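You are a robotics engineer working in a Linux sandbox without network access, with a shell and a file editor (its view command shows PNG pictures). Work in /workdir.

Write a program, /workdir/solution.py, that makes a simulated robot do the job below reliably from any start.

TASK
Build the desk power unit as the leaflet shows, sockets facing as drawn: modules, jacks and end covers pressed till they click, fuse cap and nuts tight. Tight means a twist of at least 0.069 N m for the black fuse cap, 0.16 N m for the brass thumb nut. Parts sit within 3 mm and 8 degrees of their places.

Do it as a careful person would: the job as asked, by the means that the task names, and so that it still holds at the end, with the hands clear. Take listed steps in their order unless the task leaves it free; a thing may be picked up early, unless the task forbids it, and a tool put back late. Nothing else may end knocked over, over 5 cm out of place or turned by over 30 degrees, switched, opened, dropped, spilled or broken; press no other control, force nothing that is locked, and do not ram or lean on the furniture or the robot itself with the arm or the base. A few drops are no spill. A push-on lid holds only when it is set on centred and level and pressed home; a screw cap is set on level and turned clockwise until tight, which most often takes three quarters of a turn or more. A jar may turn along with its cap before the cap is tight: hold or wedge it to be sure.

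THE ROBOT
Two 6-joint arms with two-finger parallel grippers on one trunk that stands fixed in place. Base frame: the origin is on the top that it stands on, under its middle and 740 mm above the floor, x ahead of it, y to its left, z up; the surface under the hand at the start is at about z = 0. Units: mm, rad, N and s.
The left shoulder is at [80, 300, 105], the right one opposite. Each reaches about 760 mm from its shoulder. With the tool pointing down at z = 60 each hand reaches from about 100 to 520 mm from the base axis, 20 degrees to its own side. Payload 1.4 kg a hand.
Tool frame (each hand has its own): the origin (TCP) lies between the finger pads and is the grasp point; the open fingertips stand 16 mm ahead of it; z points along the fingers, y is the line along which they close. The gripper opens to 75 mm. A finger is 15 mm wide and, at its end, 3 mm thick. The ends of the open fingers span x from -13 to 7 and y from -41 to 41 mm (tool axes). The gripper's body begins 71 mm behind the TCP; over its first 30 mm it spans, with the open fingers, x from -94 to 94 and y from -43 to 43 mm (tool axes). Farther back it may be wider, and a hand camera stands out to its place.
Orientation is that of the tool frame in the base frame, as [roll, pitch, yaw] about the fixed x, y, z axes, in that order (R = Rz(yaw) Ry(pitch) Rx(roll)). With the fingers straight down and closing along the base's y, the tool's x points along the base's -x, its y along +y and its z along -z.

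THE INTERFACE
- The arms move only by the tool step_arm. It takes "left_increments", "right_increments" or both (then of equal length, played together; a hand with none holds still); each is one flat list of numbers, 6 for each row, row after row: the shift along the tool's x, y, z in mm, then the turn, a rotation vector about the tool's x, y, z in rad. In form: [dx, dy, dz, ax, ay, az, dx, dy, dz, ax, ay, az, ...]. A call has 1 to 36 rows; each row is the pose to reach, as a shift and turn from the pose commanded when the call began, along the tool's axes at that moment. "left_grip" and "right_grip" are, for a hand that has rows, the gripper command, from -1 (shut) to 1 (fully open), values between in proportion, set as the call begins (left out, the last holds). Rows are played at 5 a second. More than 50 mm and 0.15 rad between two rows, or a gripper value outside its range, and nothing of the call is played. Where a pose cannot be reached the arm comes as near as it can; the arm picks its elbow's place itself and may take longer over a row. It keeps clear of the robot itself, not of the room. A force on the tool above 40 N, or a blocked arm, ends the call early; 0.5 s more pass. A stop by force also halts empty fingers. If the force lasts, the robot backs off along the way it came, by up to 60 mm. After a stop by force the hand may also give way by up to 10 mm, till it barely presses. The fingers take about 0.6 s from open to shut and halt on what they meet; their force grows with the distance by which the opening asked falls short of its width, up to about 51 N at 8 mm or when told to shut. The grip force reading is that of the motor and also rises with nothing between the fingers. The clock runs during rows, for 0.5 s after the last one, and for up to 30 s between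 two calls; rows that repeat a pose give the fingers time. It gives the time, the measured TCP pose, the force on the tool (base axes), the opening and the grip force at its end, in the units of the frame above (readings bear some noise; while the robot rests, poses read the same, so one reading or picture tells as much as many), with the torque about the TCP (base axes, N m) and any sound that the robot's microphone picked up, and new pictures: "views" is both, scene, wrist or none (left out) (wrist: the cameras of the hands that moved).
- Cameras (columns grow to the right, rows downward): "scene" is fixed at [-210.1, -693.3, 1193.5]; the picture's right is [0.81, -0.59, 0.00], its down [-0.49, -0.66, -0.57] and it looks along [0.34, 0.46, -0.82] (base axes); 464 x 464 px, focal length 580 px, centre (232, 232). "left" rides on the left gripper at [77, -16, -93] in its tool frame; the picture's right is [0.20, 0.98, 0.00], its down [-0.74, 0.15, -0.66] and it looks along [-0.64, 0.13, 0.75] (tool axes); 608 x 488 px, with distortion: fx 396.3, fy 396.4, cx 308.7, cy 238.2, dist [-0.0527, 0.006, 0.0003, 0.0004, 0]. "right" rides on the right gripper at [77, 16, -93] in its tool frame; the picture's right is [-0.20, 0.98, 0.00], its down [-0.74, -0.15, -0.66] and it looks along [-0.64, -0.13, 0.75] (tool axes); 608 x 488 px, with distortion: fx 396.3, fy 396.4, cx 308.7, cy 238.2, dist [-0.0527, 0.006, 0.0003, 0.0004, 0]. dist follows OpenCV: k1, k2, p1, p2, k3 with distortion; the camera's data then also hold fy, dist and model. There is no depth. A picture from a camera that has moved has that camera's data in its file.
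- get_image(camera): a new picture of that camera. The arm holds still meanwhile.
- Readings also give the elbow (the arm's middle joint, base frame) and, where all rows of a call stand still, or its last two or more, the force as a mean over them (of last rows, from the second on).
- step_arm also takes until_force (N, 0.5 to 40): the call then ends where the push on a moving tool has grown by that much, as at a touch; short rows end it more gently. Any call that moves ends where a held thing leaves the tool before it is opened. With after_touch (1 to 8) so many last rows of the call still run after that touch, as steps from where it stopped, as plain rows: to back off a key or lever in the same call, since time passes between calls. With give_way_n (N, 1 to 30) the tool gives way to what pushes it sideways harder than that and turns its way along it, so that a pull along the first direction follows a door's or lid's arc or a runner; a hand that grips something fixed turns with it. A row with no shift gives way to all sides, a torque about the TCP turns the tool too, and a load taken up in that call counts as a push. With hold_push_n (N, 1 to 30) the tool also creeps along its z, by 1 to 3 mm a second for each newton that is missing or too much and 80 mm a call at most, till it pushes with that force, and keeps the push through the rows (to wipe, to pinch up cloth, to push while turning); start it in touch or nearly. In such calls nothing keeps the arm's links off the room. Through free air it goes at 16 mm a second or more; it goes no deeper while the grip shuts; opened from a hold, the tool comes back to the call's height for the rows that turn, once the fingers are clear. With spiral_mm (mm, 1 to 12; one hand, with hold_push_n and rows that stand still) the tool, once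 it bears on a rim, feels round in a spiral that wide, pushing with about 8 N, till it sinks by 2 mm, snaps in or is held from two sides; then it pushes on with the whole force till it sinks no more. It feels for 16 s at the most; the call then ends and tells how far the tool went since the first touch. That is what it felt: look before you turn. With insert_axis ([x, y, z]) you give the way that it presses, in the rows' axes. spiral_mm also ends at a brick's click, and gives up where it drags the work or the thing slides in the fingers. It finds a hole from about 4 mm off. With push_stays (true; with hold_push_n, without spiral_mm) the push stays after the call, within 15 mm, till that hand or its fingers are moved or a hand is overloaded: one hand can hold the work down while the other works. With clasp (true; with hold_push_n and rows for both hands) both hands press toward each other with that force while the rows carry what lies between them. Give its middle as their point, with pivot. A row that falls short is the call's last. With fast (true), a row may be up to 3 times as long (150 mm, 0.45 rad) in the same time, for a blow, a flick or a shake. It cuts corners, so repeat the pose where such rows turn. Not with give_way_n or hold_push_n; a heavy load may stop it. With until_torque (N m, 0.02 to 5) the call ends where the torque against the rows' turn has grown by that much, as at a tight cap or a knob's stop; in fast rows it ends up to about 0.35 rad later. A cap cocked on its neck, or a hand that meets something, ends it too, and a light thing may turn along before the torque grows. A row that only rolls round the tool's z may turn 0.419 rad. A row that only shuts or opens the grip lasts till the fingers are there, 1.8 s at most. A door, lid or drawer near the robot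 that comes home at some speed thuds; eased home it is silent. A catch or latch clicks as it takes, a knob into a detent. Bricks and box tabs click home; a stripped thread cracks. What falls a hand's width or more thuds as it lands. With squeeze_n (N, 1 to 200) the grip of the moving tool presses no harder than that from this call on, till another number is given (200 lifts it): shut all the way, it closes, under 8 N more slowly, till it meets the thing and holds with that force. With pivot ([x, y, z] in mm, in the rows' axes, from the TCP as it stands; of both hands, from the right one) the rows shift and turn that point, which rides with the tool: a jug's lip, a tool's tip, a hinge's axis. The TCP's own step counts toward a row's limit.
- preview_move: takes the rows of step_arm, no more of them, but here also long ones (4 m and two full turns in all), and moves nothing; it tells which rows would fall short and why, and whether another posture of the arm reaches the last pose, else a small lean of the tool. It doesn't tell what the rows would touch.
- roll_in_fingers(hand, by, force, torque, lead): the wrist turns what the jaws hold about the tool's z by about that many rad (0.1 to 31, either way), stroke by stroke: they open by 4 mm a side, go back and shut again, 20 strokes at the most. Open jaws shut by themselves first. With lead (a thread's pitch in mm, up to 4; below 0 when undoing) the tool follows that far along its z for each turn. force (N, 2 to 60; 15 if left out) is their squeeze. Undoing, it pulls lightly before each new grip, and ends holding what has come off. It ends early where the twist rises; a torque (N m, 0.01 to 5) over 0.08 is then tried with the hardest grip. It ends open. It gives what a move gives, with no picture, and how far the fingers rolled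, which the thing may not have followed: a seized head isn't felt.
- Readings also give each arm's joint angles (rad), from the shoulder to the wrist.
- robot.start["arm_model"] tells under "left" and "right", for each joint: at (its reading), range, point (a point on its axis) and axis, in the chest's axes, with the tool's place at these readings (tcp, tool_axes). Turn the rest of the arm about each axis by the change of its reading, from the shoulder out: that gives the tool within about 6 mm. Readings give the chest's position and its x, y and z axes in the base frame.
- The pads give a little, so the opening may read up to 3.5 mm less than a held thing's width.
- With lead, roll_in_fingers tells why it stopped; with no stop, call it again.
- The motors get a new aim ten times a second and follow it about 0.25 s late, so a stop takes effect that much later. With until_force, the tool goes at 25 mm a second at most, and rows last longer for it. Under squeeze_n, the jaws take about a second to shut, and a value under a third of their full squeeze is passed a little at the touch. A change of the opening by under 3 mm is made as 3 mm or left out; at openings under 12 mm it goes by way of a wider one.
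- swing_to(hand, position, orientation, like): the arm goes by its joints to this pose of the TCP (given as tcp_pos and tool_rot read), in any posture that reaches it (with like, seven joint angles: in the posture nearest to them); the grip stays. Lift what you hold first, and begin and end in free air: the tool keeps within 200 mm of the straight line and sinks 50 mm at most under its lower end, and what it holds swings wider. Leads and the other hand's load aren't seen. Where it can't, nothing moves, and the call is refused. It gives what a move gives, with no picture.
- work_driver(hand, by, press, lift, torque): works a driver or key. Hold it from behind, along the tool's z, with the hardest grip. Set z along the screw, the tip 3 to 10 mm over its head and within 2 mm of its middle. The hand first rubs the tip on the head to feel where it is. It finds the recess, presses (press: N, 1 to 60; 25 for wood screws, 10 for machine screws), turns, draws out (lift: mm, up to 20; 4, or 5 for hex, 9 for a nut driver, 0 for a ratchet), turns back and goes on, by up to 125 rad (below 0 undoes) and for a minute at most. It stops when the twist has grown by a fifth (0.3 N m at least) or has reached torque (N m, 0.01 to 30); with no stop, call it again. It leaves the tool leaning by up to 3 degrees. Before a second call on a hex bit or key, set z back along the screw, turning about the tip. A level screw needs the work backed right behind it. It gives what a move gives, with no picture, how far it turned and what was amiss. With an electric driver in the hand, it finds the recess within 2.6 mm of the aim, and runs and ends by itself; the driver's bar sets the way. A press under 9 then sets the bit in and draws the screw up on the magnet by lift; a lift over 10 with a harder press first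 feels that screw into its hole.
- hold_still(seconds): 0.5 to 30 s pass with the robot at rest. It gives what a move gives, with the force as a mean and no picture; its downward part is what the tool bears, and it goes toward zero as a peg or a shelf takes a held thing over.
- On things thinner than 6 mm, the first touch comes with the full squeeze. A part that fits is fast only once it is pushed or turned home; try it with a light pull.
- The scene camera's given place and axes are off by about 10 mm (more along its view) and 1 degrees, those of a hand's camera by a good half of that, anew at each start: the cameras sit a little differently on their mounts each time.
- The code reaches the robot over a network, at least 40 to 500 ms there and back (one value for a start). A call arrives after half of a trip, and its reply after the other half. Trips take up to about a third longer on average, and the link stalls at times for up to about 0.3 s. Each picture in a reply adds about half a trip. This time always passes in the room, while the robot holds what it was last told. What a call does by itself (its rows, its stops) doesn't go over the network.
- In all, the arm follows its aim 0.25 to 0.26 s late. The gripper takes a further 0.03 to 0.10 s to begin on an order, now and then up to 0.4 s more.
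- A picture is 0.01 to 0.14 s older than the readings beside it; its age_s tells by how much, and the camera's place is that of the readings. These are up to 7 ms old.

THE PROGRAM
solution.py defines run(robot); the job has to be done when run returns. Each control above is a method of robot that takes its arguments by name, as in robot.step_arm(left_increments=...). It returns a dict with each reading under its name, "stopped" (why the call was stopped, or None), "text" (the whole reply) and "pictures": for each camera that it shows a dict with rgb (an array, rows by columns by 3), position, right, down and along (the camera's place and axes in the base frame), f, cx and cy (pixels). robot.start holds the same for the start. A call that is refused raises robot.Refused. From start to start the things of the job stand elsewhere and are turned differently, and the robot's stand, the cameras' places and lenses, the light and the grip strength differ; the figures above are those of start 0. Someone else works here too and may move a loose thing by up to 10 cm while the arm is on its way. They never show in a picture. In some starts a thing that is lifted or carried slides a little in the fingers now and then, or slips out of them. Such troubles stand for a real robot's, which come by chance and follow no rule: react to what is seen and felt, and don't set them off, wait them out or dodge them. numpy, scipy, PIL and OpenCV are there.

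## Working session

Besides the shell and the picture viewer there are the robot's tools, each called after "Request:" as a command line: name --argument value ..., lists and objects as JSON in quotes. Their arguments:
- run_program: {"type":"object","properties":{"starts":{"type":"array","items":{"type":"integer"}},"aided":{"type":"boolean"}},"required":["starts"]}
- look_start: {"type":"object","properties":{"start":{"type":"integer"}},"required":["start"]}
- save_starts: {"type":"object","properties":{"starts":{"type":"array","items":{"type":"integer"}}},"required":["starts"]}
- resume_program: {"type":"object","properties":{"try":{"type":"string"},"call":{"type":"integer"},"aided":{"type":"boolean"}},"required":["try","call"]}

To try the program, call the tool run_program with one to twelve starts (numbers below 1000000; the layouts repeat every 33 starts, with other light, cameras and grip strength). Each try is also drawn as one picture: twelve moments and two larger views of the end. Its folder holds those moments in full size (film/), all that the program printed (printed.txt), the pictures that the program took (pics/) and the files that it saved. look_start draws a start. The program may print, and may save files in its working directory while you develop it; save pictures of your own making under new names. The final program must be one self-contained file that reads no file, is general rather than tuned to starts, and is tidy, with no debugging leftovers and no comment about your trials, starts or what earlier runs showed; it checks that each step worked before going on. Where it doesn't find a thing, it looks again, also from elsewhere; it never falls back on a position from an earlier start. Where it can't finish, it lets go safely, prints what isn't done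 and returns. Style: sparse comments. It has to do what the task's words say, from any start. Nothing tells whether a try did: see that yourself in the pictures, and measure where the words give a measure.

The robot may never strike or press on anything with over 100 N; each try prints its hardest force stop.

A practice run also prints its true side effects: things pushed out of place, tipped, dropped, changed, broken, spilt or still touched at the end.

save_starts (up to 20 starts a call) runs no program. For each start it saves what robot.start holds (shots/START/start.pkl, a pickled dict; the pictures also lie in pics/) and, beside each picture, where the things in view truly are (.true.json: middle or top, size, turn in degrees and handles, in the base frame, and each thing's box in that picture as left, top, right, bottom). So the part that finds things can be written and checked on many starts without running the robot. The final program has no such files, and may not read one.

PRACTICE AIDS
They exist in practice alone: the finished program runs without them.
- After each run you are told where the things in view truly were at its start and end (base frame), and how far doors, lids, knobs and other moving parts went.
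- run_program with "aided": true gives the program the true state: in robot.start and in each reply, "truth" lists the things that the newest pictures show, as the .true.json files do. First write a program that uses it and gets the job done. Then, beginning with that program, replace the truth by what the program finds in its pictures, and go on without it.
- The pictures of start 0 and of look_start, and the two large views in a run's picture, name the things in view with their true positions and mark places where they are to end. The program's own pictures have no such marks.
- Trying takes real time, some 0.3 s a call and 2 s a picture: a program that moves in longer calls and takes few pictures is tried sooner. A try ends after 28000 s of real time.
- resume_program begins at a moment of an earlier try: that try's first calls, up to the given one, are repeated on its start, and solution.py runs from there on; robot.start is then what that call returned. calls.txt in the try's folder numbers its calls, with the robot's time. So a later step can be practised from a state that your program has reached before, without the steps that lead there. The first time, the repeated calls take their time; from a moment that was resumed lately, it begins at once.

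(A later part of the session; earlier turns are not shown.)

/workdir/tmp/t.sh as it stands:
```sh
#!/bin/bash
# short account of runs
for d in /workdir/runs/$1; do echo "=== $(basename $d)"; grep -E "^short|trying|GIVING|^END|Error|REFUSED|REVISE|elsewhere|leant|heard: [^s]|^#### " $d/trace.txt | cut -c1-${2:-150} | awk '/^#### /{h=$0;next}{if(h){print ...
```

Request:
run_program --starts '[247,238,239,241,245,251]'

```text
start 247: the program ran to its end; ended at 2072 s after 716 calls; force stops 0; side effects: none; picture: runs/029_start247/film.png
truly, at the start (base frame, mm): cartridge fuse middle [421.0, -139.0, 21.0], turned -92.0 degrees; fascia frame middle [394.0, 136.0, 9.0], turned -89.0 degrees; black switch module middle [525.0, 477.0, 11.0], turned -15.0 degrees; yellow fuse module middle [189.0, 437.0, 23.0], turned -97.0 degrees; white socket module middle [130.0, 533.0, 20.0], turned -125.0 degrees; white socket module middle [255.0, 435.0, 20.0], turned 178.0 degrees; white socket module middle [343.0, 511.0, 20.0], turned -95.0 degrees; red socket module middle [331.0, 429.0, 20.0], turned -62.0 degrees; grey charger module middle [303.0, 641.0, 20.0], turned -108.0 degrees; black data module middle [503.0, -332.0, 20.0], turned 66.0 degrees; blue number module middle [362.0, -309.0, 11.0], turned -153.0 degrees; blue data jack middle [158.0, 119.0, 7.0], turned -72.0 degrees; orange data jack middle [97.0, 23.0, 7.0], turned -132.0 degrees; purple data jack middle [336.0, 135.0, 7.0], turned 176.0 degrees; black end cover middle [412.0, 408.0, 20.0], turned -80.0 degrees; brass thumb nut middle [347.0, -150.0, 7.0], turned 79.0 degrees
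truly, at the end (base frame, mm): fascia frame middle [283.0, 148.0, 37.0], turned -90.0 degrees; black switch module middle [283.0, 316.0, 28.0], turned 90.0 degrees; yellow fuse module middle [283.0, 294.0, 29.0], turned 89.0 degrees; white socket module middle [284.0, 215.0, 26.0], turned -90.0 degrees; white socket module middle [283.0, 260.0, 26.0], turned -90.0 degrees; blue number module middle [284.0, -21.0, 26.0], turned -89.0 degrees; black fuse cap middle [283.0, 294.0, 56.0], turned 136.0 degrees; black end cover middle [283.0, 371.0, 26.0], turned -90.0 degrees; brass thumb nut middle [284.0, -50.0, 52.0], turned -57.0 degrees; black end cover middle [284.0, -75.0, 26.0], turned -90.0 degrees; power unit housing middle [284.0, 148.0, 27.0], turned -90.0 degrees; green plug middle [310.0, -498.0, 6.0], turned -90.0 degrees; drilled wooden block middle [420.0, -138.0, 8.0], turned -92.0 degrees; green patch lead middle [188.0, -515.0, 3.0]; green plug middle [310.0, -532.0, 6.0], turned -90.0 degrees; red patch lead middle [188.0, -588.0, 3.0]

start 238: the program ran to its end; ended at 2028 s after 727 calls; force stops 1, the hardest at 40 N; side effects: none; picture: runs/029_start238/film.png
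truly, at the start (base frame, mm): fascia frame middle [372.0, -187.0, 9.0], turned -92.0 degrees; black switch module middle [236.0, 180.0, 22.0], turned -103.0 degrees; yellow fuse module middle [189.0, 91.0, 23.0], turned -122.0 degrees; white socket module middle [148.0, 220.0, 20.0], turned -94.0 degrees; white socket module middle [336.0, 151.0, 20.0], turned -72.0 degrees; white socket module middle [358.0, 220.0, 20.0], turned -100.0 degrees; red socket module middle [413.0, 124.0, 20.0], turned -7.0 degrees; grey charger module middle [275.0, 264.0, 20.0], turned -118.0 degrees; black data module middle [109.0, -122.0, 20.0], turned -174.0 degrees; blue number module middle [266.0, -622.0, 11.0], turned -49.0 degrees; blue data jack middle [309.0, -550.0, 7.0], turned 161.0 degrees; green data jack middle [394.0, -602.0, 7.0], turned 172.0 degrees; orange data jack middle [243.0, -483.0, 7.0], turned 80.0 degrees; purple data jack middle [439.0, -540.0, 7.0], turned -162.0 degrees; black fuse cap middle [106.0, -489.0, 10.0], turned 115.0 degrees; black end cover middle [529.0, 176.0, 20.0], turned -116.0 degrees
truly, at the end (base frame, mm): fascia frame middle [284.0, -151.0, 37.0], turned -90.0 degrees; white socket module middle [285.0, -129.0, 26.0], turned -89.0 degrees; white socket module middle [284.0, -39.0, 26.0], turned -90.0 degrees; white socket module middle [285.0, -84.0, 26.0], turned -90.0 degrees; red socket module middle [285.0, -174.0, 26.0], turned -90.0 degrees; grey charger module middle [285.0, -208.0, 26.0], turned 90.0 degrees; black data module middle [285.0, -264.0, 26.0], turned -90.0 degrees; blue number module middle [285.0, -320.0, 26.0], turned -89.0 degrees; blue data jack middle [285.0, -232.0, 42.0], turned 93.0 degrees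; green data jack middle [285.0, -253.0, 42.0], turned 90.0 degrees; orange data jack middle [285.0, -274.0, 42.0], turned 91.0 degrees; purple data jack middle [285.0, -295.0, 42.0], turned 89.0 degrees; black end cover middle [285.0, -375.0, 26.0], turned -90.0 degrees; brass thumb nut middle [285.0, -349.0, 52.0], turned 30.0 degrees; power unit housing middle [285.0, -152.0, 27.0], turned -90.0 degrees; drilled wooden block middle [494.0, -435.0, 8.0], turned -120.0 degrees

start 239: the program ran to its end; ended at 2186 s after 776 calls; force stops 0; side effects: none; picture: runs/029_start239/film.png
truly, at the start (base frame, mm): fascia frame middle [363.0, 134.0, 9.0], turned -90.0 degrees; black switch module middle [153.0, 345.0, 22.0], turned -60.0 degrees; white socket module middle [262.0, 524.0, 20.0], turned -75.0 degrees; white socket module middle [388.0, 415.0, 20.0], turned -70.0 degrees; red socket module middle [133.0, 172.0, 20.0], turned -175.0 degrees; grey charger module middle [296.0, 653.0, 11.0], turned -88.0 degrees; black data module middle [210.0, -319.0, 20.0], turned 19.0 degrees; blue number module middle [312.0, -175.0, 11.0], turned 155.0 degrees; blue data jack middle [437.0, 61.0, 7.0], turned -169.0 degrees; green data jack middle [394.0, -158.0, 7.0], turned -107.0 degrees; orange data jack middle [380.0, -212.0, 7.0], turned 180.0 degrees; purple data jack middle [297.0, -251.0, 7.0], turned 108.0 degrees; black fuse cap middle [464.0, -182.0, 10.0], turned -57.0 degrees; brass thumb nut middle [361.0, -267.0, 7.0], turned -18.0 degrees; black end cover middle [497.0, 507.0, 9.0], turned 29.0 degrees; power unit leaflet middle [585.0, 216.0, 133.0], turned -85.0 degrees
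truly, at the end (base frame, mm): fascia frame middle [283.0, 147.0, 37.0], turned -90.0 degrees; white socket module middle [283.0, 260.0, 26.0], turned -90.0 degrees; white socket module middle [283.0, 170.0, 26.0], turned -90.0 degrees; white socket module middle [283.0, 215.0, 26.0], turned -91.0 degrees; red socket module middle [283.0, 125.0, 26.0], turned -90.0 degrees; grey charger module middle [283.0, 92.0, 26.0], turned 90.0 degrees; black data module middle [283.0, 36.0, 26.0], turned -90.0 degrees; blue data jack middle [283.0, 67.0, 42.0], turned 90.0 degrees; green data jack middle [283.0, 46.0, 42.0], turned 89.0 degrees; orange data jack middle [283.0, 25.0, 42.0], turned 91.0 degrees; purple data jack middle [283.0, 4.0, 42.0], turned 92.0 degrees; black fuse cap middle [283.0, 294.0, 56.0], turned 60.0 degrees; brass thumb nut middle [283.0, -50.0, 52.0], turned -145.0 degrees; black end cover middle [283.0, -75.0, 26.0], turned -90.0 degrees; power unit housing middle [283.0, 148.0, 27.0], turned -90.0 degrees; green plug middle [310.0, -498.0, 6.0], turned -90.0 degrees

start 241: the program ran to its end; ended at 2053 s after 762 calls; force stops 0; side effects: none; picture: runs/029_start241/film.png
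truly, at the start (base frame, mm): cartridge fuse middle [359.0, -317.0, 21.0], turned -101.0 degrees; fascia frame middle [382.0, 54.0, 9.0], turned -89.0 degrees; black switch module middle [479.0, 281.0, 11.0], turned 66.0 degrees; yellow fuse module middle [340.0, 432.0, 23.0], turned -78.0 degrees; white socket module middle [190.0, 348.0, 20.0], turned -100.0 degrees; white socket module middle [421.0, 352.0, 20.0], turned -76.0 degrees; white socket module middle [349.0, 373.0, 20.0], turned -81.0 degrees; red socket module middle [475.0, 56.0, 20.0], turned 23.0 degrees; grey charger module middle [576.0, 517.0, 11.0], turned 111.0 degrees; black data module middle [167.0, -304.0, 20.0], turned 141.0 degrees; blue number module middle [555.0, -258.0, 11.0], turned 22.0 degrees; blue data jack middle [296.0, -271.0, 7.0], turned 114.0 degrees; green data jack middle [214.0, -35.0, 7.0], turned 120.0 degrees; orange data jack middle [370.0, -207.0, 7.0], turned -51.0 degrees; purple data jack middle [404.0, -391.0, 7.0], turned -57.0 degrees; black fuse cap middle [446.0, -214.0, 10.0], turned 6.0 degrees
truly, at the end (base frame, mm): fascia frame middle [283.0, 48.0, 37.0], turned -90.0 degrees; black switch module middle [283.0, 216.0, 28.0], turned 90.0 degrees; yellow fuse module middle [283.0, 194.0, 29.0], turned 89.0 degrees; white socket module middle [283.0, 70.0, 26.0], turned -90.0 degrees; white socket module middle [283.0, 115.0, 26.0], turned -91.0 degrees; white socket module middle [283.0, 160.0, 26.0], turned -90.0 degrees; red socket module middle [283.0, 25.0, 26.0], turned -90.0 degrees; grey charger module middle [284.0, -9.0, 26.0], turned 90.0 degrees; black data module middle [284.0, -65.0, 26.0], turned -90.0 degrees; blue number module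 middle [284.0, -121.0, 26.0], turned -89.0 degrees; blue data jack middle [284.0, -34.0, 42.0], turned -87.0 degrees; green data jack middle [284.0, -55.0, 42.0], turned 90.0 degrees; orange data jack middle [284.0, -76.0, 42.0], turned 90.0 degrees; purple data jack middle [284.0, -97.0, 42.0], turned -89.0 degrees; black fuse cap middle [283.0, 194.0, 56.0], turned 100.0 degrees; brass thumb nut middle [282.0, 245.0, 52.0], turned 4.0 degrees

start 245: the program ran to its end; ended at 2068 s after 642 calls; force stops 0; side effects: none; picture: runs/029_start245/film.png
truly, at the start (base frame, mm): fascia frame middle [385.0, -210.0, 9.0], turned -92.0 degrees; black switch module middle [453.0, 94.0, 11.0], turned 77.0 degrees; yellow fuse module middle [198.0, 95.0, 23.0], turned -59.0 degrees; white socket module middle [184.0, 167.0, 20.0], turned -119.0 degrees; white socket module middle [340.0, 133.0, 20.0], turned -149.0 degrees; white socket module middle [261.0, 271.0, 20.0], turned -87.0 degrees; red socket module middle [465.0, -188.0, 20.0], turned -81.0 degrees; grey charger module middle [330.0, 238.0, 11.0], turned -101.0 degrees; black data module middle [180.0, -243.0, 20.0], turned 110.0 degrees; blue number module middle [271.0, -468.0, 11.0], turned 131.0 degrees; blue data jack middle [650.0, -448.0, 7.0], turned 53.0 degrees; green data jack middle [458.0, -296.0, 7.0], turned -127.0 degrees; orange data jack middle [149.0, -486.0, 7.0], turned -106.0 degrees; purple data jack middle [200.0, -490.0, 7.0], turned -42.0 degrees; black fuse cap middle [306.0, -591.0, 10.0], turned -140.0 degrees; brass thumb nut middle [107.0, -505.0, 7.0], turned 172.0 degrees
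truly, at the end (base frame, mm): fascia frame middle [284.0, -151.0, 37.0], turned -90.0 degrees; black switch module middle [284.0, 17.0, 28.0], turned -90.0 degrees; yellow fuse module middle [284.0, -6.0, 29.0], turned -91.0 degrees; white socket module middle [284.0, -39.0, 26.0], turned -90.0 degrees; white socket module middle [284.0, -84.0, 26.0], turned -90.0 degrees; red socket module middle [284.0, -174.0, 26.0], turned -90.0 degrees; grey charger module middle [284.0, -208.0, 26.0], turned 90.0 degrees; black data module middle [284.0, -264.0, 26.0], turned -90.0 degrees; blue number module middle [284.0, -321.0, 26.0], turned 90.0 degrees; blue data jack middle [284.0, -232.0, 42.0], turned -89.0 degrees; green data jack middle [284.0, -253.0, 42.0], turned 89.0 degrees; orange data jack middle [284.0, -274.0, 42.0], turned 90.0 degrees; purple data jack middle [284.0, -295.0, 42.0], turned 91.0 degrees; black fuse cap middle [284.0, -6.0, 56.0], turned 55.0 degrees; brass thumb nut middle [284.0, 46.0, 52.0], turned 139.0 degrees; black end cover middle [284.0, 71.0, 26.0], turned 90.0 degrees

start 251: the program ran to its end; ended at 2887 s after 988 calls; force stops 0; side effects: none; picture: runs/029_start251/film.png
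truly, at the start (base frame, mm): cartridge fuse middle [409.0, -260.0, 21.0], turned -75.0 degrees; fascia frame middle [374.0, 104.0, 9.0], turned -93.0 degrees; black switch module middle [499.0, 378.0, 11.0], turned 82.0 degrees; yellow fuse module middle [145.0, 327.0, 11.0], turned -103.0 degrees; white socket module middle [153.0, 431.0, 20.0], turned -111.0 degrees; white socket module middle [360.0, 381.0, 20.0], turned -102.0 degrees; white socket module middle [324.0, 480.0, 20.0], turned -97.0 degrees; red socket module middle [467.0, 223.0, 20.0], turned 89.0 degrees; grey charger module middle [334.0, 574.0, 20.0], turned -76.0 degrees; black data module middle [578.0, -237.0, 20.0], turned -160.0 degrees; blue number module middle [472.0, -166.0, 11.0], turned 11.0 degrees; blue data jack middle [260.0, -391.0, 7.0], turned 100.0 degrees; green data jack middle [483.0, -283.0, 7.0], turned -59.0 degrees; purple data jack middle [210.0, 120.0, 7.0], turned -151.0 degrees; black fuse cap middle [393.0, -185.0, 10.0], turned -23.0 degrees; brass thumb nut middle [325.0, -180.0, 7.0], turned 65.0 degrees
truly, at the end (base frame, mm): fascia frame middle [285.0, 97.0, 37.0], turned -90.0 degrees; black switch module middle [285.0, 266.0, 28.0], turned 89.0 degrees; yellow fuse module middle [285.0, 244.0, 29.0], turned -91.0 degrees; white socket module middle [285.0, 120.0, 26.0], turned -90.0 degrees; white socket module middle [285.0, 210.0, 26.0], turned -90.0 degrees; white socket module middle [285.0, 165.0, 26.0], turned -91.0 degrees; red socket module middle [285.0, 75.0, 26.0], turned -90.0 degrees; black fuse cap middle [285.0, 244.0, 56.0], turned 171.0 degrees; brass thumb nut middle [285.0, -100.0, 52.0], turned -70.0 degrees; black end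 cover middle [286.0, 321.0, 26.0], turned -90.0 degrees; brass thumb nut middle [286.0, 295.0, 52.0], turned -136.0 degrees; black end cover middle [285.0, -125.0, 26.0], turned 90.0 degrees; drilled wooden block middle [409.0, -260.0, 8.0], turned -75.0 degrees; power unit housing middle [285.0, 98.0, 27.0], turned -90.0 degrees; green plug middle [310.0, -548.0, 6.0], turned -90.0 degrees; green patch lead middle [188.0, -565.0, 3.0]
```

```bash
cd /workdir && tmp/t.sh '029*' 130 | grep -v REVISE | head -120
```

```text
=== 029_start238
short []
#### STEP 5 red socket
#### STEP 17 thumb nut
#### STEP 18 end cover
trying again: stopped in row 11 (left hand): the force on the tool passed its limit at 40 N (the readings are from after the stop)
#### STEP 19 end cover
END built 20 t=2027.8
=== 029_start239
short [('switch module', 1), ('fuse cap', -2)]
#### STEP 0 switch module
#### STEP 10 green jack
#### STEP 14 fuse cap
trying again: the fuse cap hangs askew
#### STEP 18 end cover
      2 trying again: the end cover has not clicked home
#### STEP 19 end cover
END built 20 t=2186.3
=== 029_start241
short [('data module', 1)]
#### STEP 7 data module
#### STEP 17 thumb nut
#### STEP 19 end cover
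END built 20 t=2053.0
=== 029_start245
short []
#### STEP 19 end cover
END built 20 t=2068.0
=== 029_start247
short []
#### STEP 0 switch module
#### STEP 1 fuse module
#### STEP 8 number module
#### STEP 12 purple jack
#### STEP 18 end cover
trying again: stopped in row 18 (left hand): the held thing left the tool; the commanded pose is now the measured one
#### STEP 19 end cover
END built 20 t=2072.0
=== 029_start251
short [('fuse module', 1), ('thumb nut', -1)]
#### STEP 1 fuse module
trying again: the fuse module is nowhere to be seen
trying again: the fuse module is nowhere to be seen
trying again: the fuse module is nowhere to be seen
trying again: the fuse module is nowhere to be seen
trying again: the fuse module is nowhere to be seen
trying again: the fuse module is nowhere to be seen
trying again: the fuse module is nowhere to be seen
trying again: the fuse module is nowhere to be seen
trying again: the fuse module is nowhere to be seen
trying again: the left hand fell short
trying again: the left hand does not get down to the fuse module
#### STEP 2 white socket
#### STEP 6 charger module
#### STEP 9 blue jack
#### STEP 13 fuse
#### STEP 19 end cover
END built 20 t=2886.9
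```

```bash
cd /workdir && ls && cat mk && wc src/*.py && cat tmp/t.sh tmp/s.sh
```

```text
bak
mk
pics
runs
shots
solution.py
src
start0
tmp
#!/bin/bash
cd /workdir; if [ -z "$1" ]; then cat src/[0-9]*.py > solution.py; else cat src/[0-9]*.py src/dev.py src/$1.py > solution.py; fi; python -m py_compile solution.py; rm -rf __pycache__
   159    703   5000 src/10_geom.py
    82    550   4228 src/20_shapes.py
    93    815   5950 src/25_parts.py
   249   1465  12375 src/30_vision.py
   123    792   6437 src/35_colour.py
   200   1304  10273 src/40_arm.py
    61    407   3143 src/50_calib.py
   184   1199   9435 src/55_find.py
   163   1136   9371 src/60_world.py
   171    854   8165 src/65_moves.py
   191   1348  11152 src/70_route.py
   245   1238  11515 src/75_hands.py
   268   1557  13666 src/80_job.py
    12     39    398 src/90_run.py
   181   1215  10163 src/dev.py
    45    145   2698 src/x1.py
    14     99   1168 src/x2.py
    10     36    370 src/x3.py
    15     48    473 src/x4.py
    74    440   3755 src/x5.py
    68    486   3778 src/x6.py
     7     13    157 src/x7.py
     5      6    103 src/x8.py
    28    256   2058 src/x9.py
    84    221   3746 src/xbase.py
    28     51   1383 src/xbase2.py
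  2760  16423 140960 total
#!/bin/bash
# short account of runs
for d in /workdir/runs/$1; do echo "=== $(basename $d)"; grep -E "^short|trying|GIVING|^END|Error|REFUSED|REVISE|elsewhere|leant|heard: [^s]|^#### " $d/trace.txt | cut -c1-${2:-150} | awk '/^#### /{h=$0;next}{if(h){print h;h=""};print}' | uniq -c | sed 's/^ *1 //'; done
#!/bin/bash
# tmp/s.sh run step [pattern] [lines]
sed -n "/^#### STEP $2 /,/^#### STEP $(($2+1)) /p" /workdir/runs/$1/trace.txt | grep -E "${3:-take|put|sight|HEIGHT|twist|heard|hold_push|trying|inspect|REVISE}" | sed 's/slack.*unit/unit/; s/ M \[.*//; s/insert_axis.*moved/moved/; s/  */ /g' | cut -c1-${5:-130} | head -${4:-50}
```

```bash
cd /workdir && cat src/10_geom.py src/20_shapes.py src/25_parts.py src/30_vision.py
```

```text
"""Builds the desk power unit with two arms and their hand cameras.

The hands survey the top, and every part is found by fitting its edges to the pictures. A part is set down and
taken again until it hangs upright from a hand that reaches its place, and is then guided in by sight.
"""
import contextlib
import itertools
import re

import cv2
import numpy as np
from scipy import ndimage
from scipy.spatial import ConvexHull
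from scipy.spatial.distance import cdist
from scipy.spatial.transform import Rotation

DEG = np.pi / 180
UP = np.array([0., 0, 1])
DOWN = np.diag([-1., 1, -1])


class Failed(Exception):
    """A step did not work out."""


# ---------------------------------------------------------------- geometry

def rot(vector):
    return cv2.Rodrigues(np.array(vector, float))[0]


def rotvec(R):
    return Rotation.from_matrix(R).as_rotvec()


def pose(R=None, p=(0, 0, 0)):
    M = np.eye(4)
    if R is not None:
        M[:3, :3] = R
    M[:3, 3] = p
    return M


def shift(x=0., y=0., z=0.):
    return pose(p=(x, y, z))


def turn(x=0., y=0., z=0.):
    return pose(rot((x, y, z)))


def about(point, M):
    return shift(*point) @ M @ shift(*-np.array(point))


def inv(M):
    return pose(M[:3, :3].T, -M[:3, :3].T @ M[:3, 3])


def apply(M, points):
    return np.asarray(points, float) @ M[:3, :3].T + M[:3, 3]


def from_twist(t):
    return pose(rot(t[3:]), t[:3])


def to_twist(M):
    return np.r_[M[:3, 3], rotvec(M[:3, :3])]


def adjoint(M):
    A = np.zeros((6, 6))
    A[:3, :3] = A[3:, 3:] = M[:3, :3]
    A[:3, 3:] = np.cross(M[:3, 3], M[:3, :3].T).T
    return A


def norm(v):
    return np.linalg.norm(v, axis=-1)


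def unit(v):
    return v / np.maximum(norm(v), 1e-9)[..., None]


def outside(beyond):
    """The distance from a box, given how far beyond its faces a point lies along each axis."""
    return norm(np.maximum(beyond, 0)) + np.minimum(beyond.max(-1), 0)


def between(A, B, share):
    return pose(A[:3, :3] @ rot(rotvec(A[:3, :3].T @ B[:3, :3]) * share), A[:3, 3] + (B[:3, 3] - A[:3, 3]) * share)


def apart(A, B, lever=30.):
    return norm(to_twist(inv(A) @ B) * (1, 1, 1, lever, lever, lever))


def nearest(poses, M):
    return int(np.argmin([apart(other, M, 200) for other in poses]))


def disc(radius):
    return cv2.getStructuringElement(cv2.MORPH_ELLIPSE, (2 * radius + 1, 2 * radius + 1))


def grid(*axes):
    return np.stack(np.meshgrid(*axes, indexing='ij'), -1).astype(float)


# ---------------------------------------------------------------- kinematics

BASES = {'left': np.array([60., 300, 105]), 'right': np.array([60., -300, 105])}
SHOULDER, UPPER_ARM, FOREARM, WRIST, BEND = 20., 264., 252.24, 74., 0.2402
WRIST_TO_TCP = np.array([44., 0, 166.3])
LIMITS = np.array([[-2.58, -1.536, 0.44, -1.536, -1.536, -2.059], [2.58, 2.059, 3.054, 1.536, 1.536, 2.059]])


def links(side, q):
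    """Frames of the six joints, then of the tool."""
    steps = (shift(*BASES[side]) @ turn(z=q[0]), shift(SHOULDER) @ turn(y=q[1]),
             shift(z=UPPER_ARM) @ turn(y=q[2] - BEND), shift(z=FOREARM) @ turn(y=q[3] + BEND - np.pi),
             shift(z=-WRIST) @ turn(x=q[4]), turn(z=q[5]), pose(DOWN, DOWN @ WRIST_TO_TCP))
    return list(itertools.accumulate(steps, np.matmul))


def forward(side, q):
    """Tool poses for one or many sets of joint angles."""
    q = np.asarray(q, float)
    a = q.reshape(-1, 6).T
    fore, pitch = a[1] + a[2] - BEND, a[1] + a[2] + a[3] - np.pi
    r = SHOULDER + UPPER_ARM * np.sin(a[1]) + FOREARM * np.sin(fore) - WRIST * np.sin(pitch)
    z = UPPER_ARM * np.cos(a[1]) + FOREARM * np.cos(fore) - WRIST * np.cos(pitch)
    R = Rotation.from_euler('ZYX', np.c_[a[0], pitch, a[4]]) * Rotation.from_rotvec(np.outer(a[5], UP))
    M = np.tile(np.eye(4), (len(r), 1, 1))
    M[:, :3, :3] = R.as_matrix() @ DOWN
    M[:, :3, 3] = BASES[side] + np.c_[r * np.cos(a[0]), r * np.sin(a[0]), z] + M[:, :3, :3] @ WRIST_TO_TCP
    return M.reshape(q.shape[:-1] + (4, 4))


def inverse(side, M):
    """Joint angles for one or many tool poses, and how far inside their limits they lie."""
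    R = M[..., :3, :3]
    w = M[..., :3, 3] - R @ WRIST_TO_TCP - BASES[side]
    R = R @ DOWN
    yaw = np.arctan2(w[..., 1], w[..., 0])
    c, s = np.cos(yaw)[..., None], np.sin(yaw)[..., None]
    out, across = c * R[..., 0, :] + s * R[..., 1, :], c * R[..., 1, :] - s * R[..., 0, :]
    pitch = np.arctan2(out[..., 2], R[..., 2, 2])
    r = norm(w[..., :2]) - SHOULDER + WRIST * np.sin(pitch)
    z = w[..., 2] + WRIST * np.cos(pitch)
    elbow = np.arccos(np.clip((r * r + z * z - UPPER_ARM ** 2 - FOREARM ** 2) / (2 * UPPER_ARM * FOREARM), -1, 1))
    lift = np.arctan2(r, z) - np.arctan2(FOREARM * np.sin(elbow), UPPER_ARM + FOREARM * np.cos(elbow))
    q = np.stack([yaw, lift, elbow + BEND, pitch + np.pi - lift - elbow - BEND,
                  -np.arcsin(np.clip(across[..., 2], -1, 1)), np.arctan2(across[..., 0], across[..., 1])], -1)
    return q, np.minimum(q - LIMITS[0], LIMITS[1] - q).min(-1)


# ---------------------------------------------------------------- shapes

COLOURS = dict(top=(105, 130, 115), finger=(52, 52, 52), black=(38, 38, 38), hole=(18, 18, 18), slate=(58, 59, 62),
               white=(195, 195, 188), grey=(105, 107, 110), metal=(135, 136, 138), red=(165, 35, 30),
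               yellow=(195, 165, 25), blue=(35, 70, 160), green=(35, 130, 50), orange=(200, 110, 30),
               purple=(110, 50, 145), brass=(140, 110, 20), wood=(165, 120, 70))
PAINTS = list(COLOURS)
PALETTE = np.array(list(COLOURS.values()), float)


def square(hx, hy, z, x=0., y=0.):
    return np.array([[x - hx, y - hy, z], [x + hx, y - hy, z], [x + hx, y + hy, z], [x - hx, y + hy, z]], float)


def circle(r, z, x=0., y=0., n=12):
    a = np.arange(n) * 2 * np.pi / n
    r = r * (1 + (np.pi / n) ** 2 / 3)
    return np.c_[x + r * np.cos(a), y + r * np.sin(a), np.full(n, float(z))]


def box(colour, hx, hy, z0, z1, x=0., y=0., chamfer=0.):
    foot = [square(hx - chamfer, hy - chamfer, z0, x, y)] if chamfer else []
    return colour, foot + [square(hx, hy, z0 + chamfer, x, y), square(hx, hy, z1, x, y)]


def turned(colour, profile, x=0.):
    return colour, [circle(r, z, x) for r, z in profile]


def facing(polygon):
    return unit(np.cross(polygon, np.roll(polygon, -1, 0)).sum(0))


class Shape:
    """Convex solids, each a stack of rings, with flat marks for holes and labels."""

    def __init__(self, solids, marks=()):
        self.solids = [np.vstack(rings) for _, rings in solids]
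        self.marks = [(PAINTS.index(colour), ring, facing(ring)) for colour, ring in marks]
        faces, paints, edges, self.starts = [], [], [], []
        for colour, rings in solids:
            first, n, last = len(faces), len(rings[0]), len(rings) - 1
            self.starts.append(first)
            faces += [rings[0][::-1], rings[-1]]
            for k, i in itertools.product(range(last + 1), range(n)):
                j, side = (i + 1) % n, first + 2 + k * n
                edges.append((rings[k][i], rings[k][j], side - n + i if k else first,
                              side + i if k < last else first + 1, False))
                if k < last:
                    faces.append(np.array([rings[k][i], rings[k][j], rings[k + 1][j], rings[k + 1][i]]))
                    edges.append((rings[k][j], rings[k + 1][j], side + i, side + j, n > 4))
            paints += [PAINTS.index(colour)] * (len(faces) - first)
        self.normals = np.array([facing(f) for f in faces])
        self.offsets = np.array([n @ f.mean(0) for n, f in zip(self.normals, faces)])
        self.paints = np.array(paints)
        self.owner = np.searchsorted(self.starts, np.arange(len(faces)), 'right') - 1
        for _, ring, normal in self.marks:
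            host = int(np.argmax(self.normals @ normal))
            edges += [(a, b, host, host, False) for a, b in zip(ring, np.roll(ring, -1, 0))]
        self.a, self.b, self.face_a, self.face_b, self.smooth = (np.array(column) for column in zip(*edges))
        self.points = np.vstack(self.solids)
        self.low, self.high = self.points.min(0), self.points.max(0)
        self.centre = (self.low + self.high) / 2
        self.radius = norm(self.points - self.centre).max()

    def cast(self, eye, rays):
        """Distance, face normal and paint where each ray first meets the shape."""
        slope = rays @ self.normals.T
        t = (self.offsets - self.normals @ eye) / np.where(np.abs(slope) < 1e-9, 1e-9, slope)
        enter = np.where(slope < 0, t, -1e9)
        near = np.maximum.reduceat(enter, self.starts, 1)
        near[(near > np.minimum.reduceat(np.where(slope < 0, 1e9, t), self.starts, 1)) | (near < 0)] = np.inf
        solid, distance = near.argmin(1), near.min(1)
        face = np.where(self.owner == solid[:, None], enter, -2e9).argmax(1)
        paint, hit = self.paints[face], eye + rays * np.minimum(distance, 1e6)[:, None]
        for colour, ring, normal in self.marks:
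            inward = np.cross(normal, np.roll(ring, -1, 0) - ring)
            inside = (hit @ inward.T > (ring * inward).sum(1)).all(1)
            paint[inside & (np.abs((hit - ring[0]) @ normal) < 0.01)] = colour
        return distance, self.normals[face], paint


# ---------------------------------------------------------------- parts

def spins(n):
    return np.array([turn(z=2 * np.pi * k / n) for k in range(n)])


class Kind:
    """A sort of thing, drawn upright about the middle of its foot: x along the housing, y away from the robot.

    `grip` is the height above which the pads may hold it, `axes` are the lines along which they may close and
    `turns` tells how often it looks the same in one turn about z.
    """

    def __init__(self, name, solids, marks=(), count=1, grip=0., axes=(), turns=2):
        self.name, self.shape, self.count = name, Shape(solids, marks), count
        self.grip, self.axes, self.round = grip, axes, turns == ROUND
        self.twins = spins(turns)
        sides = [(1, 0, 0), (0, 1, 0), (-1, 0, 0), (0, -1, 0)][:max(4 // turns, 1)]
        self.rests = [shift(*-self.shape.centre * (1, 1, 0))] + [self.rest(down) for down in sides + [(0, 0, 1)] if axes]

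    def rest(self, down):
        """The pose, centred over the origin, in which it lies on the face that looks this way."""
        centre, faces = self.shape.centre, ConvexHull(self.shape.points).equations
        normal = faces[np.argmin(faces[:, :3] @ down / (faces @ np.r_[centre, 1])), :3] * (np.abs(down) + UP > 0)
        R = Rotation.align_vectors([-UP], [unit(normal)])[0].as_matrix()
        return pose(R, np.r_[-(R @ centre)[:2], -(self.shape.points @ R[2]).min()])


def module(name, colour, half, solids=(), marks=(), foot=None, axes=(0, 1, 2), **more):
    solids = [box(foot or colour, half - 1.45, 20.3, 0, 22.1, chamfer=1.8), box(colour, half, 22.35, 22.1, TOP), *solids]
    return Kind(name, solids, marks, grip=22., axes=axes, **more)


ROUND, TOP, BOTH = 24, 39.9, (-1, 1)
WALLS = -180 + 22.5 * np.array([0, 1, 2, 4, 6, 8, 10, 11, 15, 16])
FLOOR, RIM, FASCIA, STUD_X, STUD_TOP, TONGUE_X, TONGUE_TOP = 6., 27.9, 17., 197.9, 53.2, 222.5, 22.2
PORTS = dict(zip(('blue', 'green', 'orange', 'purple'), 21 * (np.arange(4) - 1.5)))
PINS = [('hole', circle(3.75, TOP, 0, 11.05))] + [('hole', circle(2.7, TOP, s * 9.55, -8)) for s in BOTH]

SWITCH = module('switch module', 'black', 10.8, [box('red', 6.2, 13, TOP, 42.6)], axes=(0, 1))
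HOLDER = module('fuse module', 'yellow', 10.8, [turned('black', [(6.9, TOP), (6.9, 46)])], [('hole', circle(3.6, 46))],
                axes=(0, 1))
WHITE = module('white socket', 'white', 22.1, marks=PINS, foot='grey', count=3, turns=1)
RED = module('red socket', 'red', 22.1, marks=PINS, turns=1)
CHARGER = module('charger module', 'grey', 10.8, marks=[('hole', square(6.5, 2.7, TOP, 0, s * 9)) for s in BOTH])
DATA = module('data module', 'black', 44.6, axes=(1, 2), turns=1,
              marks=[mark for colour, x in PORTS.items()
                     for mark in (('hole', square(7.8, 8.7, TOP, x)), (colour, square(7.5, 4.5, TOP, x, 15.5)))])
NUMBER = module('number module', 'blue', 10.8)
JACKS = [Kind(colour + ' jack', [box(colour, 7.4, 8.35, 0, 31, chamfer=1.65)], [('hole', square(5.8, 4.5, 31))],
              axes=(0, 1, 2)) for colour in PORTS]
FUSE = Kind('fuse', [turned('metal', [(3.1, 0), (3.1, 5.5)]), turned('white', [(2.95, 5.5), (2.95, 26.2)]),
                     turned('metal', [(3.1, 26.2), (3.1, 31.7)])], axes=(1,), turns=ROUND)
CAP = Kind('fuse cap', [turned('black', [(10.2, 0), (10.2, 18.1), (8.8, 19.5)])], [('hole', circle(7.1, 0)[::-1])],
           axes=(1,), turns=ROUND)
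NUT = Kind('thumb nut', [turned('brass', [(7, 0), (7, 3.8)]), turned('brass', [(12.2, 3.8), (12.2, 13.9)])],
           [('hole', circle(3.25, 13.9))], count=2, grip=4., axes=(1,), turns=ROUND)
COVER = Kind('end cover', [box('black', 8.8, 28.9, 0, 38.9)], [('hole', square(4.2, 17.8, 0)[::-1])], count=2,
             axes=(0, 1, 2))
FRAME = Kind('fascia frame', [solid for s in BOTH for solid in (box('slate', 16.1, 28.7, 0, FASCIA, s * 196.5),
                                                               box('slate', 180.4, 2.8, 0, FASCIA, 0, s * 25.9))],
             [('hole', circle(3.7, FASCIA, s * STUD_X)) for s in BOTH], axes=(1,))
BLOCK = Kind('wooden block', [box('wood', 20, 20, 0, 15.4)], turns=4)
HOUSING = Kind('housing', [box('metal', 232, 28.85, 2.8, FLOOR)] + [box('metal', 1.5, 21.15, FLOOR, RIM, x) for x in WALLS[1:-1]]
               + [solid for s in BOTH for solid in (
                   box('metal', 212.8, 3.85, FLOOR, RIM, 0, s * 25), box('metal', 17.15, 21.15, FLOOR, RIM, s * 195.65),
                   turned('metal', [(2.7, RIM), (2.7, STUD_TOP - 1.5), (1.6, STUD_TOP)], s * STUD_X),
                   ('metal', [square(3.9 - c, 17.4 - c, z, s * TONGUE_X)
                              for c, z in ((0, FLOOR), (0, TONGUE_TOP - 1.5), (1.5, TONGUE_TOP))]))])
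MODULES = [SWITCH, HOLDER, WHITE, WHITE, WHITE, RED, CHARGER, DATA, NUMBER]
HOLLOW = [CAP, COVER]
LOOSE = list(dict.fromkeys(MODULES)) + JACKS + HOLLOW + [NUT, BLOCK]


def finger(s):
    rings = []
    for z, outer in (-62, 22), (-46, 19.8), (-13, 6.5), (13.6, 2.05):
        front, back, inner = np.array([6.5, -4.3, -1.05]) + np.array([1.1, -67.8, 3.9]) * (16 - z) / 78
        rings.append(square((front - back) / 2, (outer - inner) / 2, z, (front + back) / 2, s * (outer + inner) / 2))
    rings[3][[0, 3], 2] -= 1.65
    return Kind('finger', [('finger', rings[:3]), ('finger', rings[2:])])


FINGERS = {s: finger(s) for s in BOTH}
PALM = Shape([box('finger', 52, 70, -100, -60, x=-42)])
HAND = Shape([box('finger', 100, 62, -200, 16)])
LINKS = [Shape([box('finger', 52, 55, -105, 45, x=5)]), Shape([box('finger', 42, 52, -40, UPPER_ARM + 40)]),
         Shape([box('finger', 60, 45, -40, FOREARM + 35, x=-20)]), Shape([box('finger', 70, 45, -WRIST - 35, 35)])]
STAND = Kind('stand', [turned('finger', [(47, 0), (47, 90)]), box('finger', 30, 30, 90, 200),
                       box('finger', 120, 55, 150, 700, x=-120)]
             + [box('finger', *size, x, y) for x, y, _ in BASES.values() for size in ((37, 101, 0, 4), (30, 34, 4, 135))])


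# ---------------------------------------------------------------- fitting edges

OPPONENT = np.array([[1 / 3, 1 / 3, 1 / 3], [0.7, -0.7, 0], [0.4, 0.4, -0.8]], np.float32)


class Unknown:
    """Numbers that a fit finds, each expected near zero with unit spread."""

    def __init__(self, size):
        self.value = np.zeros(size)


class Node:
    """A pose that a fit may change: its home, moved by a matrix times each of its unknowns."""

    def __init__(self, at):
        self.place(at)

    def place(self, at):
        self.home, self.pose, self.terms = at, at, []

    def free(self, play, unknown=None):
        self.terms.append((unknown or Unknown(play.shape[1]), play))
        self.update()

    def update(self):
        if self.terms:
            self.pose = self.home @ from_twist(sum(play @ unknown.value for unknown, play in self.terms))


class Body(Node):
    def __init__(self, kind, at):
        super().__init__(at)
        self.kind, self.shape = kind, kind.shape
        self.merit = self.score = self.certainty = 0.

    @property
    def centre(self):
        return apply(self.pose, self.shape.centre)

    def loosen(self, spread, axes=None):
        """Frees the body about its centre, along the base's axes or the given ones."""
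        self.place(self.pose)
        spread = np.array(spread, float)
        self.free((adjoint(inv(self.pose) @ pose(axes, self.centre)) * spread)[:, spread > 0])


class View(Node):
    """One undistorted picture and the pose of its camera."""

    def __init__(self, picture, at):
        super().__init__(at)
        self.focal = np.array([picture['f'], picture.get('fy', picture['f'])])
        self.middle = np.array([picture['cx'], picture['cy']])
        K = np.array([[self.focal[0], 0, self.middle[0]], [0, self.focal[1], self.middle[1]], [0, 0, 1]])
        self.size = np.array(picture['rgb'].shape[1::-1])
        maps = cv2.initUndistortRectifyMap(K, np.array(picture.get('dist', np.zeros(5)), float), None, K,
                                           tuple(map(int, self.size)), cv2.CV_32FC1)
        image = cv2.remap(np.uint8(picture['rgb']), *maps, cv2.INTER_CUBIC, borderMode=cv2.BORDER_REPLICATE)
        self.rgb = cv2.GaussianBlur(image, (0, 0), 0.6)
        self.hand = []
        self.labels = self.arm = self.read = None

    @property
    def eye(self):
        return self.pose[:3, 3]

    def project(self, points):
        local = apply(inv(self.pose), points)
        return local[..., :2] / np.maximum(local[..., 2:], 1) * self.focal + self.middle

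    def rays(self, pixels):
        flat = (np.asarray(pixels, float) - self.middle) / self.focal
        return unit(np.concatenate([flat, np.ones(flat.shape[:-1] + (1,))], -1)) @ self.pose[:3, :3].T

    def on_level(self, pixels, z):
        rays, eye = self.rays(pixels), self.eye
        return eye + rays * (z - eye[2]) / np.minimum(rays[..., 2:], -1e-3)

    def shows(self, pixels, border=3):
        return ((pixels > border) & (pixels < self.size - 1 - border)).all(-1)

    def sample(self, pixels):
        grid = np.float32(pixels).reshape(len(pixels), -1, 2)
        values = cv2.remap(self.rgb, grid, None, cv2.INTER_LINEAR, borderMode=cv2.BORDER_REPLICATE)
        return np.float32(values).reshape(pixels.shape[:-1] + (3,))

    def label_at(self, pixels, labels=None):
        column, row = np.moveaxis(np.clip(np.rint(pixels), 0, self.size - 1).astype(int), -1, 0)
        return (self.labels if labels is None else labels)[row, column]

    def cover(self, things, margin):
        """The pixels behind these pairs of shape and pose."""
        mask = np.zeros(self.rgb.shape[:2], np.uint8)
        for shape, at in things:
            for solid in shape.solids:
                local = apply(inv(self.pose) @ at, solid)
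                front, back = local[local[:, 2] > 5], local[local[:, 2] <= 5][:, None]
                if len(front):
                    cut = front + (back - front) * (front[:, 2:] - 5) / (front[:, 2:] - back[..., 2:])
                    local = np.vstack([front, cut.reshape(-1, 3)])
                    outline = cv2.convexHull(np.int32(local[:, :2] / local[:, 2:] * self.focal + self.middle + 0.5))
                    cv2.fillConvexPoly(mask, outline, 1)
        return cv2.dilate(mask, disc(margin)) > 0

    def cast(self, pixels, bodies):
        """What each pixel should show: distance, normal, paint and the index of the body (-1: the top)."""
        rays, eye = self.rays(pixels), self.eye
        distance = (eye[2] + 4) / np.maximum(-rays[:, 2], 1e-3)
        normal, paint, owner = np.tile(UP, (len(rays), 1)), np.zeros(len(rays), int), np.full(len(rays), -1)
        things = [(b.shape, b.pose) for b in bodies] + [(shape, self.pose @ at) for shape, at in self.hand]
        for index, (shape, at) in enumerate(things):
            towards = apply(at, shape.centre) - eye
            close = np.flatnonzero(towards @ towards - (rays @ towards) ** 2 < shape.radius ** 2)
            if len(close):
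                d, n, p = shape.cast(apply(inv(at), eye), rays[close] @ at[:3, :3])
                first = d < distance[close]
                close = close[first]
                distance[close], normal[close], paint[close] = d[first], n[first] @ at[:3, :3].T, p[first]
                owner[close] = index
        return distance, normal, paint, owner


class Trace:
    """Points on the edges of a body that a view should show, and the edges found across them."""

    def __init__(self, view, body, scene, spacing=5., most=500):
        self.view, self.body = view, body
        shape, eye = body.shape, view.eye
        front = shape.normals @ apply(inv(body.pose), eye) > shape.offsets
        one, other = front[shape.face_a], front[shape.face_b]
        edge = np.flatnonzero(np.where(shape.smooth, one != other, one | other))
        a, b = apply(body.pose, shape.a[edge]), apply(body.pose, shape.b[edge])
        closest = a + (b - a) * np.clip(((eye - a) * (b - a)).sum(1) / norm(b - a) ** 2, 0, 1)[:, None]
        count = np.ceil(norm(b - a) / norm(closest - eye) * view.focal[0] / spacing - 0.3).astype(int)
        self.edge = np.repeat(edge, count)
        self.share = (np.arange(count.sum()) - np.repeat(np.cumsum(count) - count, count) + 0.5) / np.repeat(count, count)
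        along = shape.b[self.edge] - shape.a[self.edge]
        self.points = shape.a[self.edge] + along * self.share[:, None]
        self.pixels = view.project(apply(body.pose, self.points))
        step = view.project(apply(body.pose, self.points + along / np.repeat(count, count)[:, None])) - self.pixels
        self.across = unit(step)[:, ::-1] * (1, -1)
        self.weight = np.minimum(norm(step) / 5, 1) / np.sqrt(1 + np.repeat(count, count) / 12)
        self.contrast = np.zeros((len(self.edge), 3))
        shown = np.flatnonzero(view.shows(self.pixels) & (self.weight > 0.08))
        self.keep(shown[::len(shown) // (2 * most) + 1])
        if len(self.edge):
            self.drop_hidden([body] + [b for b in scene if b is not body])

    def keep(self, chosen):
        for name in ('edge', 'share', 'points', 'pixels', 'across', 'weight', 'contrast'):
            setattr(self, name, getattr(self, name)[chosen])

    def drop_hidden(self, scene):
        n = len(self.edge)
        sides = np.vstack([self.pixels + k * self.across for k in (0.5, -0.5, 0, 2.5, -2.5)])
        distance, normal, paint, owner = (v.reshape(5, n, *v.shape[1:]) for v in self.view.cast(sides, scene))
        depth = norm(apply(self.body.pose, self.points) - self.view.eye)
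        own = (owner[:2] == 0).any(0) & (distance[2] > depth - 0.3)
        crease = 1 - (normal[0] * normal[1]).sum(1)
        step = np.abs(distance[0] - distance[1]) > 1.5 + depth / 150
        colours = PALETTE[paint[:2]]
        self.contrast = (colours[0] - colours[1]) @ OPPONENT.T / colours.mean((0, 2))[:, None]
        self.contrast[:, 0] -= np.clip(self.contrast[:, 0], -0.45, 0.45)
        self.contrast[norm(self.contrast) < 0.3] = 0
        plain = paint[0] == paint[1]
        self.weight = self.weight * np.where(plain, np.where((crease > 0.5) | step, 0.6, 0.25), 1)
        self.keep(own & (~plain | (crease > 0.1) | step) & (owner < len(scene)).all(0))

    def response(self, pixels, reach):
        """Strength of the edge at each whole step across, up to `reach` pixels to both sides."""
        steps = np.arange(-reach - 1, reach + 2)[:, None, None] * self.across[:, None, None, :]
        taps = np.array([-1.6, 0, 1.6])[:, None] * (self.across[:, ::-1] * (1, -1))[:, None, None, :]
        profile = self.view.sample(pixels[:, None, None, :] + steps + taps).mean(2) @ OPPONENT.T
        slope = profile[:, 2:] - profile[:, :-2]
        signed = np.maximum((slope * unit(self.contrast)[:, None]).sum(2), 0)
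        strength = np.where(self.contrast.any(1)[:, None], signed, norm(slope))
        return strength, ndimage.uniform_filter1d(profile[:, 1:-1, 0], 5, axis=1) + 40

    def search(self, reach):
        strength, level = self.response(self.pixels, reach + 1)
        before, here, after = strength[:, :-2], strength[:, 1:-1], strength[:, 2:]
        peaks = np.where((here >= before) & (here > after), here / level[:, 1:-1], 0)
        best = np.argsort(-peaks, 1)[:, :4]
        offset = np.arange(-reach, reach + 1) + (after - before) / np.maximum(4 * here - 2 * before - 2 * after, 1e-6)
        peaks = np.take_along_axis(peaks, best, 1)
        self.belief = peaks ** 2 / (peaks ** 2 + 0.05 ** 2) * (0.6 + 0.4 * np.minimum(peaks / 0.25, 1))
        self.found = (self.pixels * self.across).sum(1)[:, None] + np.take_along_axis(offset, best, 1)

    def match(self, blur):
        """Each point's distance from its edge, and the trust in it."""
        pixels = self.view.project(apply(self.body.pose, self.points))
        miss = (pixels * self.across).sum(1)[:, None] - self.found
        odds = self.belief * np.exp(-0.5 * np.minimum((miss / blur) ** 2, 50))
        total = odds.sum(1) + 1e-12
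        return (odds * miss).sum(1) / total, total / (total + 0.15)

    def equations(self, blur):
        """Normal equations for a small move of the body in the camera's frame."""
        miss, trust = self.match(blur)
        local = apply(inv(self.view.pose) @ self.body.pose, self.points)
        flat = self.across * self.view.focal / local[:, 2:]
        push = np.c_[flat, -(flat * local[:, :2]).sum(1) / local[:, 2]]
        J = np.c_[push, np.cross(local, push)]
        weighted = J.T * (trust * self.weight / blur ** 2)
        return weighted @ J, weighted @ miss

    def support(self):
        """The share of the edges that were found where they belong."""
        return float(self.match(0.9)[1] @ self.weight / (0.87 * self.weight.sum()))


def refine(traces, blurs):
    """Moves the views and bodies of the traces till the edges agree."""
    nodes = list(dict.fromkeys(n for t in traces for n in (t.view, t.body)))
    unknowns = list(dict.fromkeys(u for n in nodes for u, _ in n.terms))
    if not unknowns:
        return
    ends = np.cumsum([len(u.value) for u in unknowns])
    slots = {u: np.arange(end - len(u.value), end) for u, end in zip(unknowns, ends)}
    for blur in blurs:
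        H, g = np.eye(ends[-1]), np.concatenate([u.value for u in unknowns])
        for t in traces:
            if t.view.terms or t.body.terms:
                h, b = t.equations(blur)
                carry = adjoint(inv(t.view.pose) @ t.body.pose)
                J = np.hstack([-play for _, play in t.view.terms] + [carry @ play for _, play in t.body.terms])
                slot = np.concatenate([slots[u] for u, _ in t.view.terms + t.body.terms])
                np.add.at(H, np.ix_(slot, slot), J.T @ h @ J)
                np.add.at(g, slot, J.T @ b)
        step = -np.linalg.solve(H, g)
        for u in unknowns:
            u.value = u.value + step[slots[u]]
        for n in nodes:
            n.update()


def fit(pairs, scene, reaches=(8, 3)):
    """Fits pairs of a view and a body, seeking edges ever nearer. Returns the last traces."""
    traces = []
    for reach in reaches:
        traces = [t for t in (Trace(view, body, scene) for view, body in pairs) if len(t.edge) > 5]
        for t in traces:
            t.search(reach)
        if traces:
            refine(traces, np.geomspace(reach / 2, max(reach / 7, 0.7), 6))
    return traces
```

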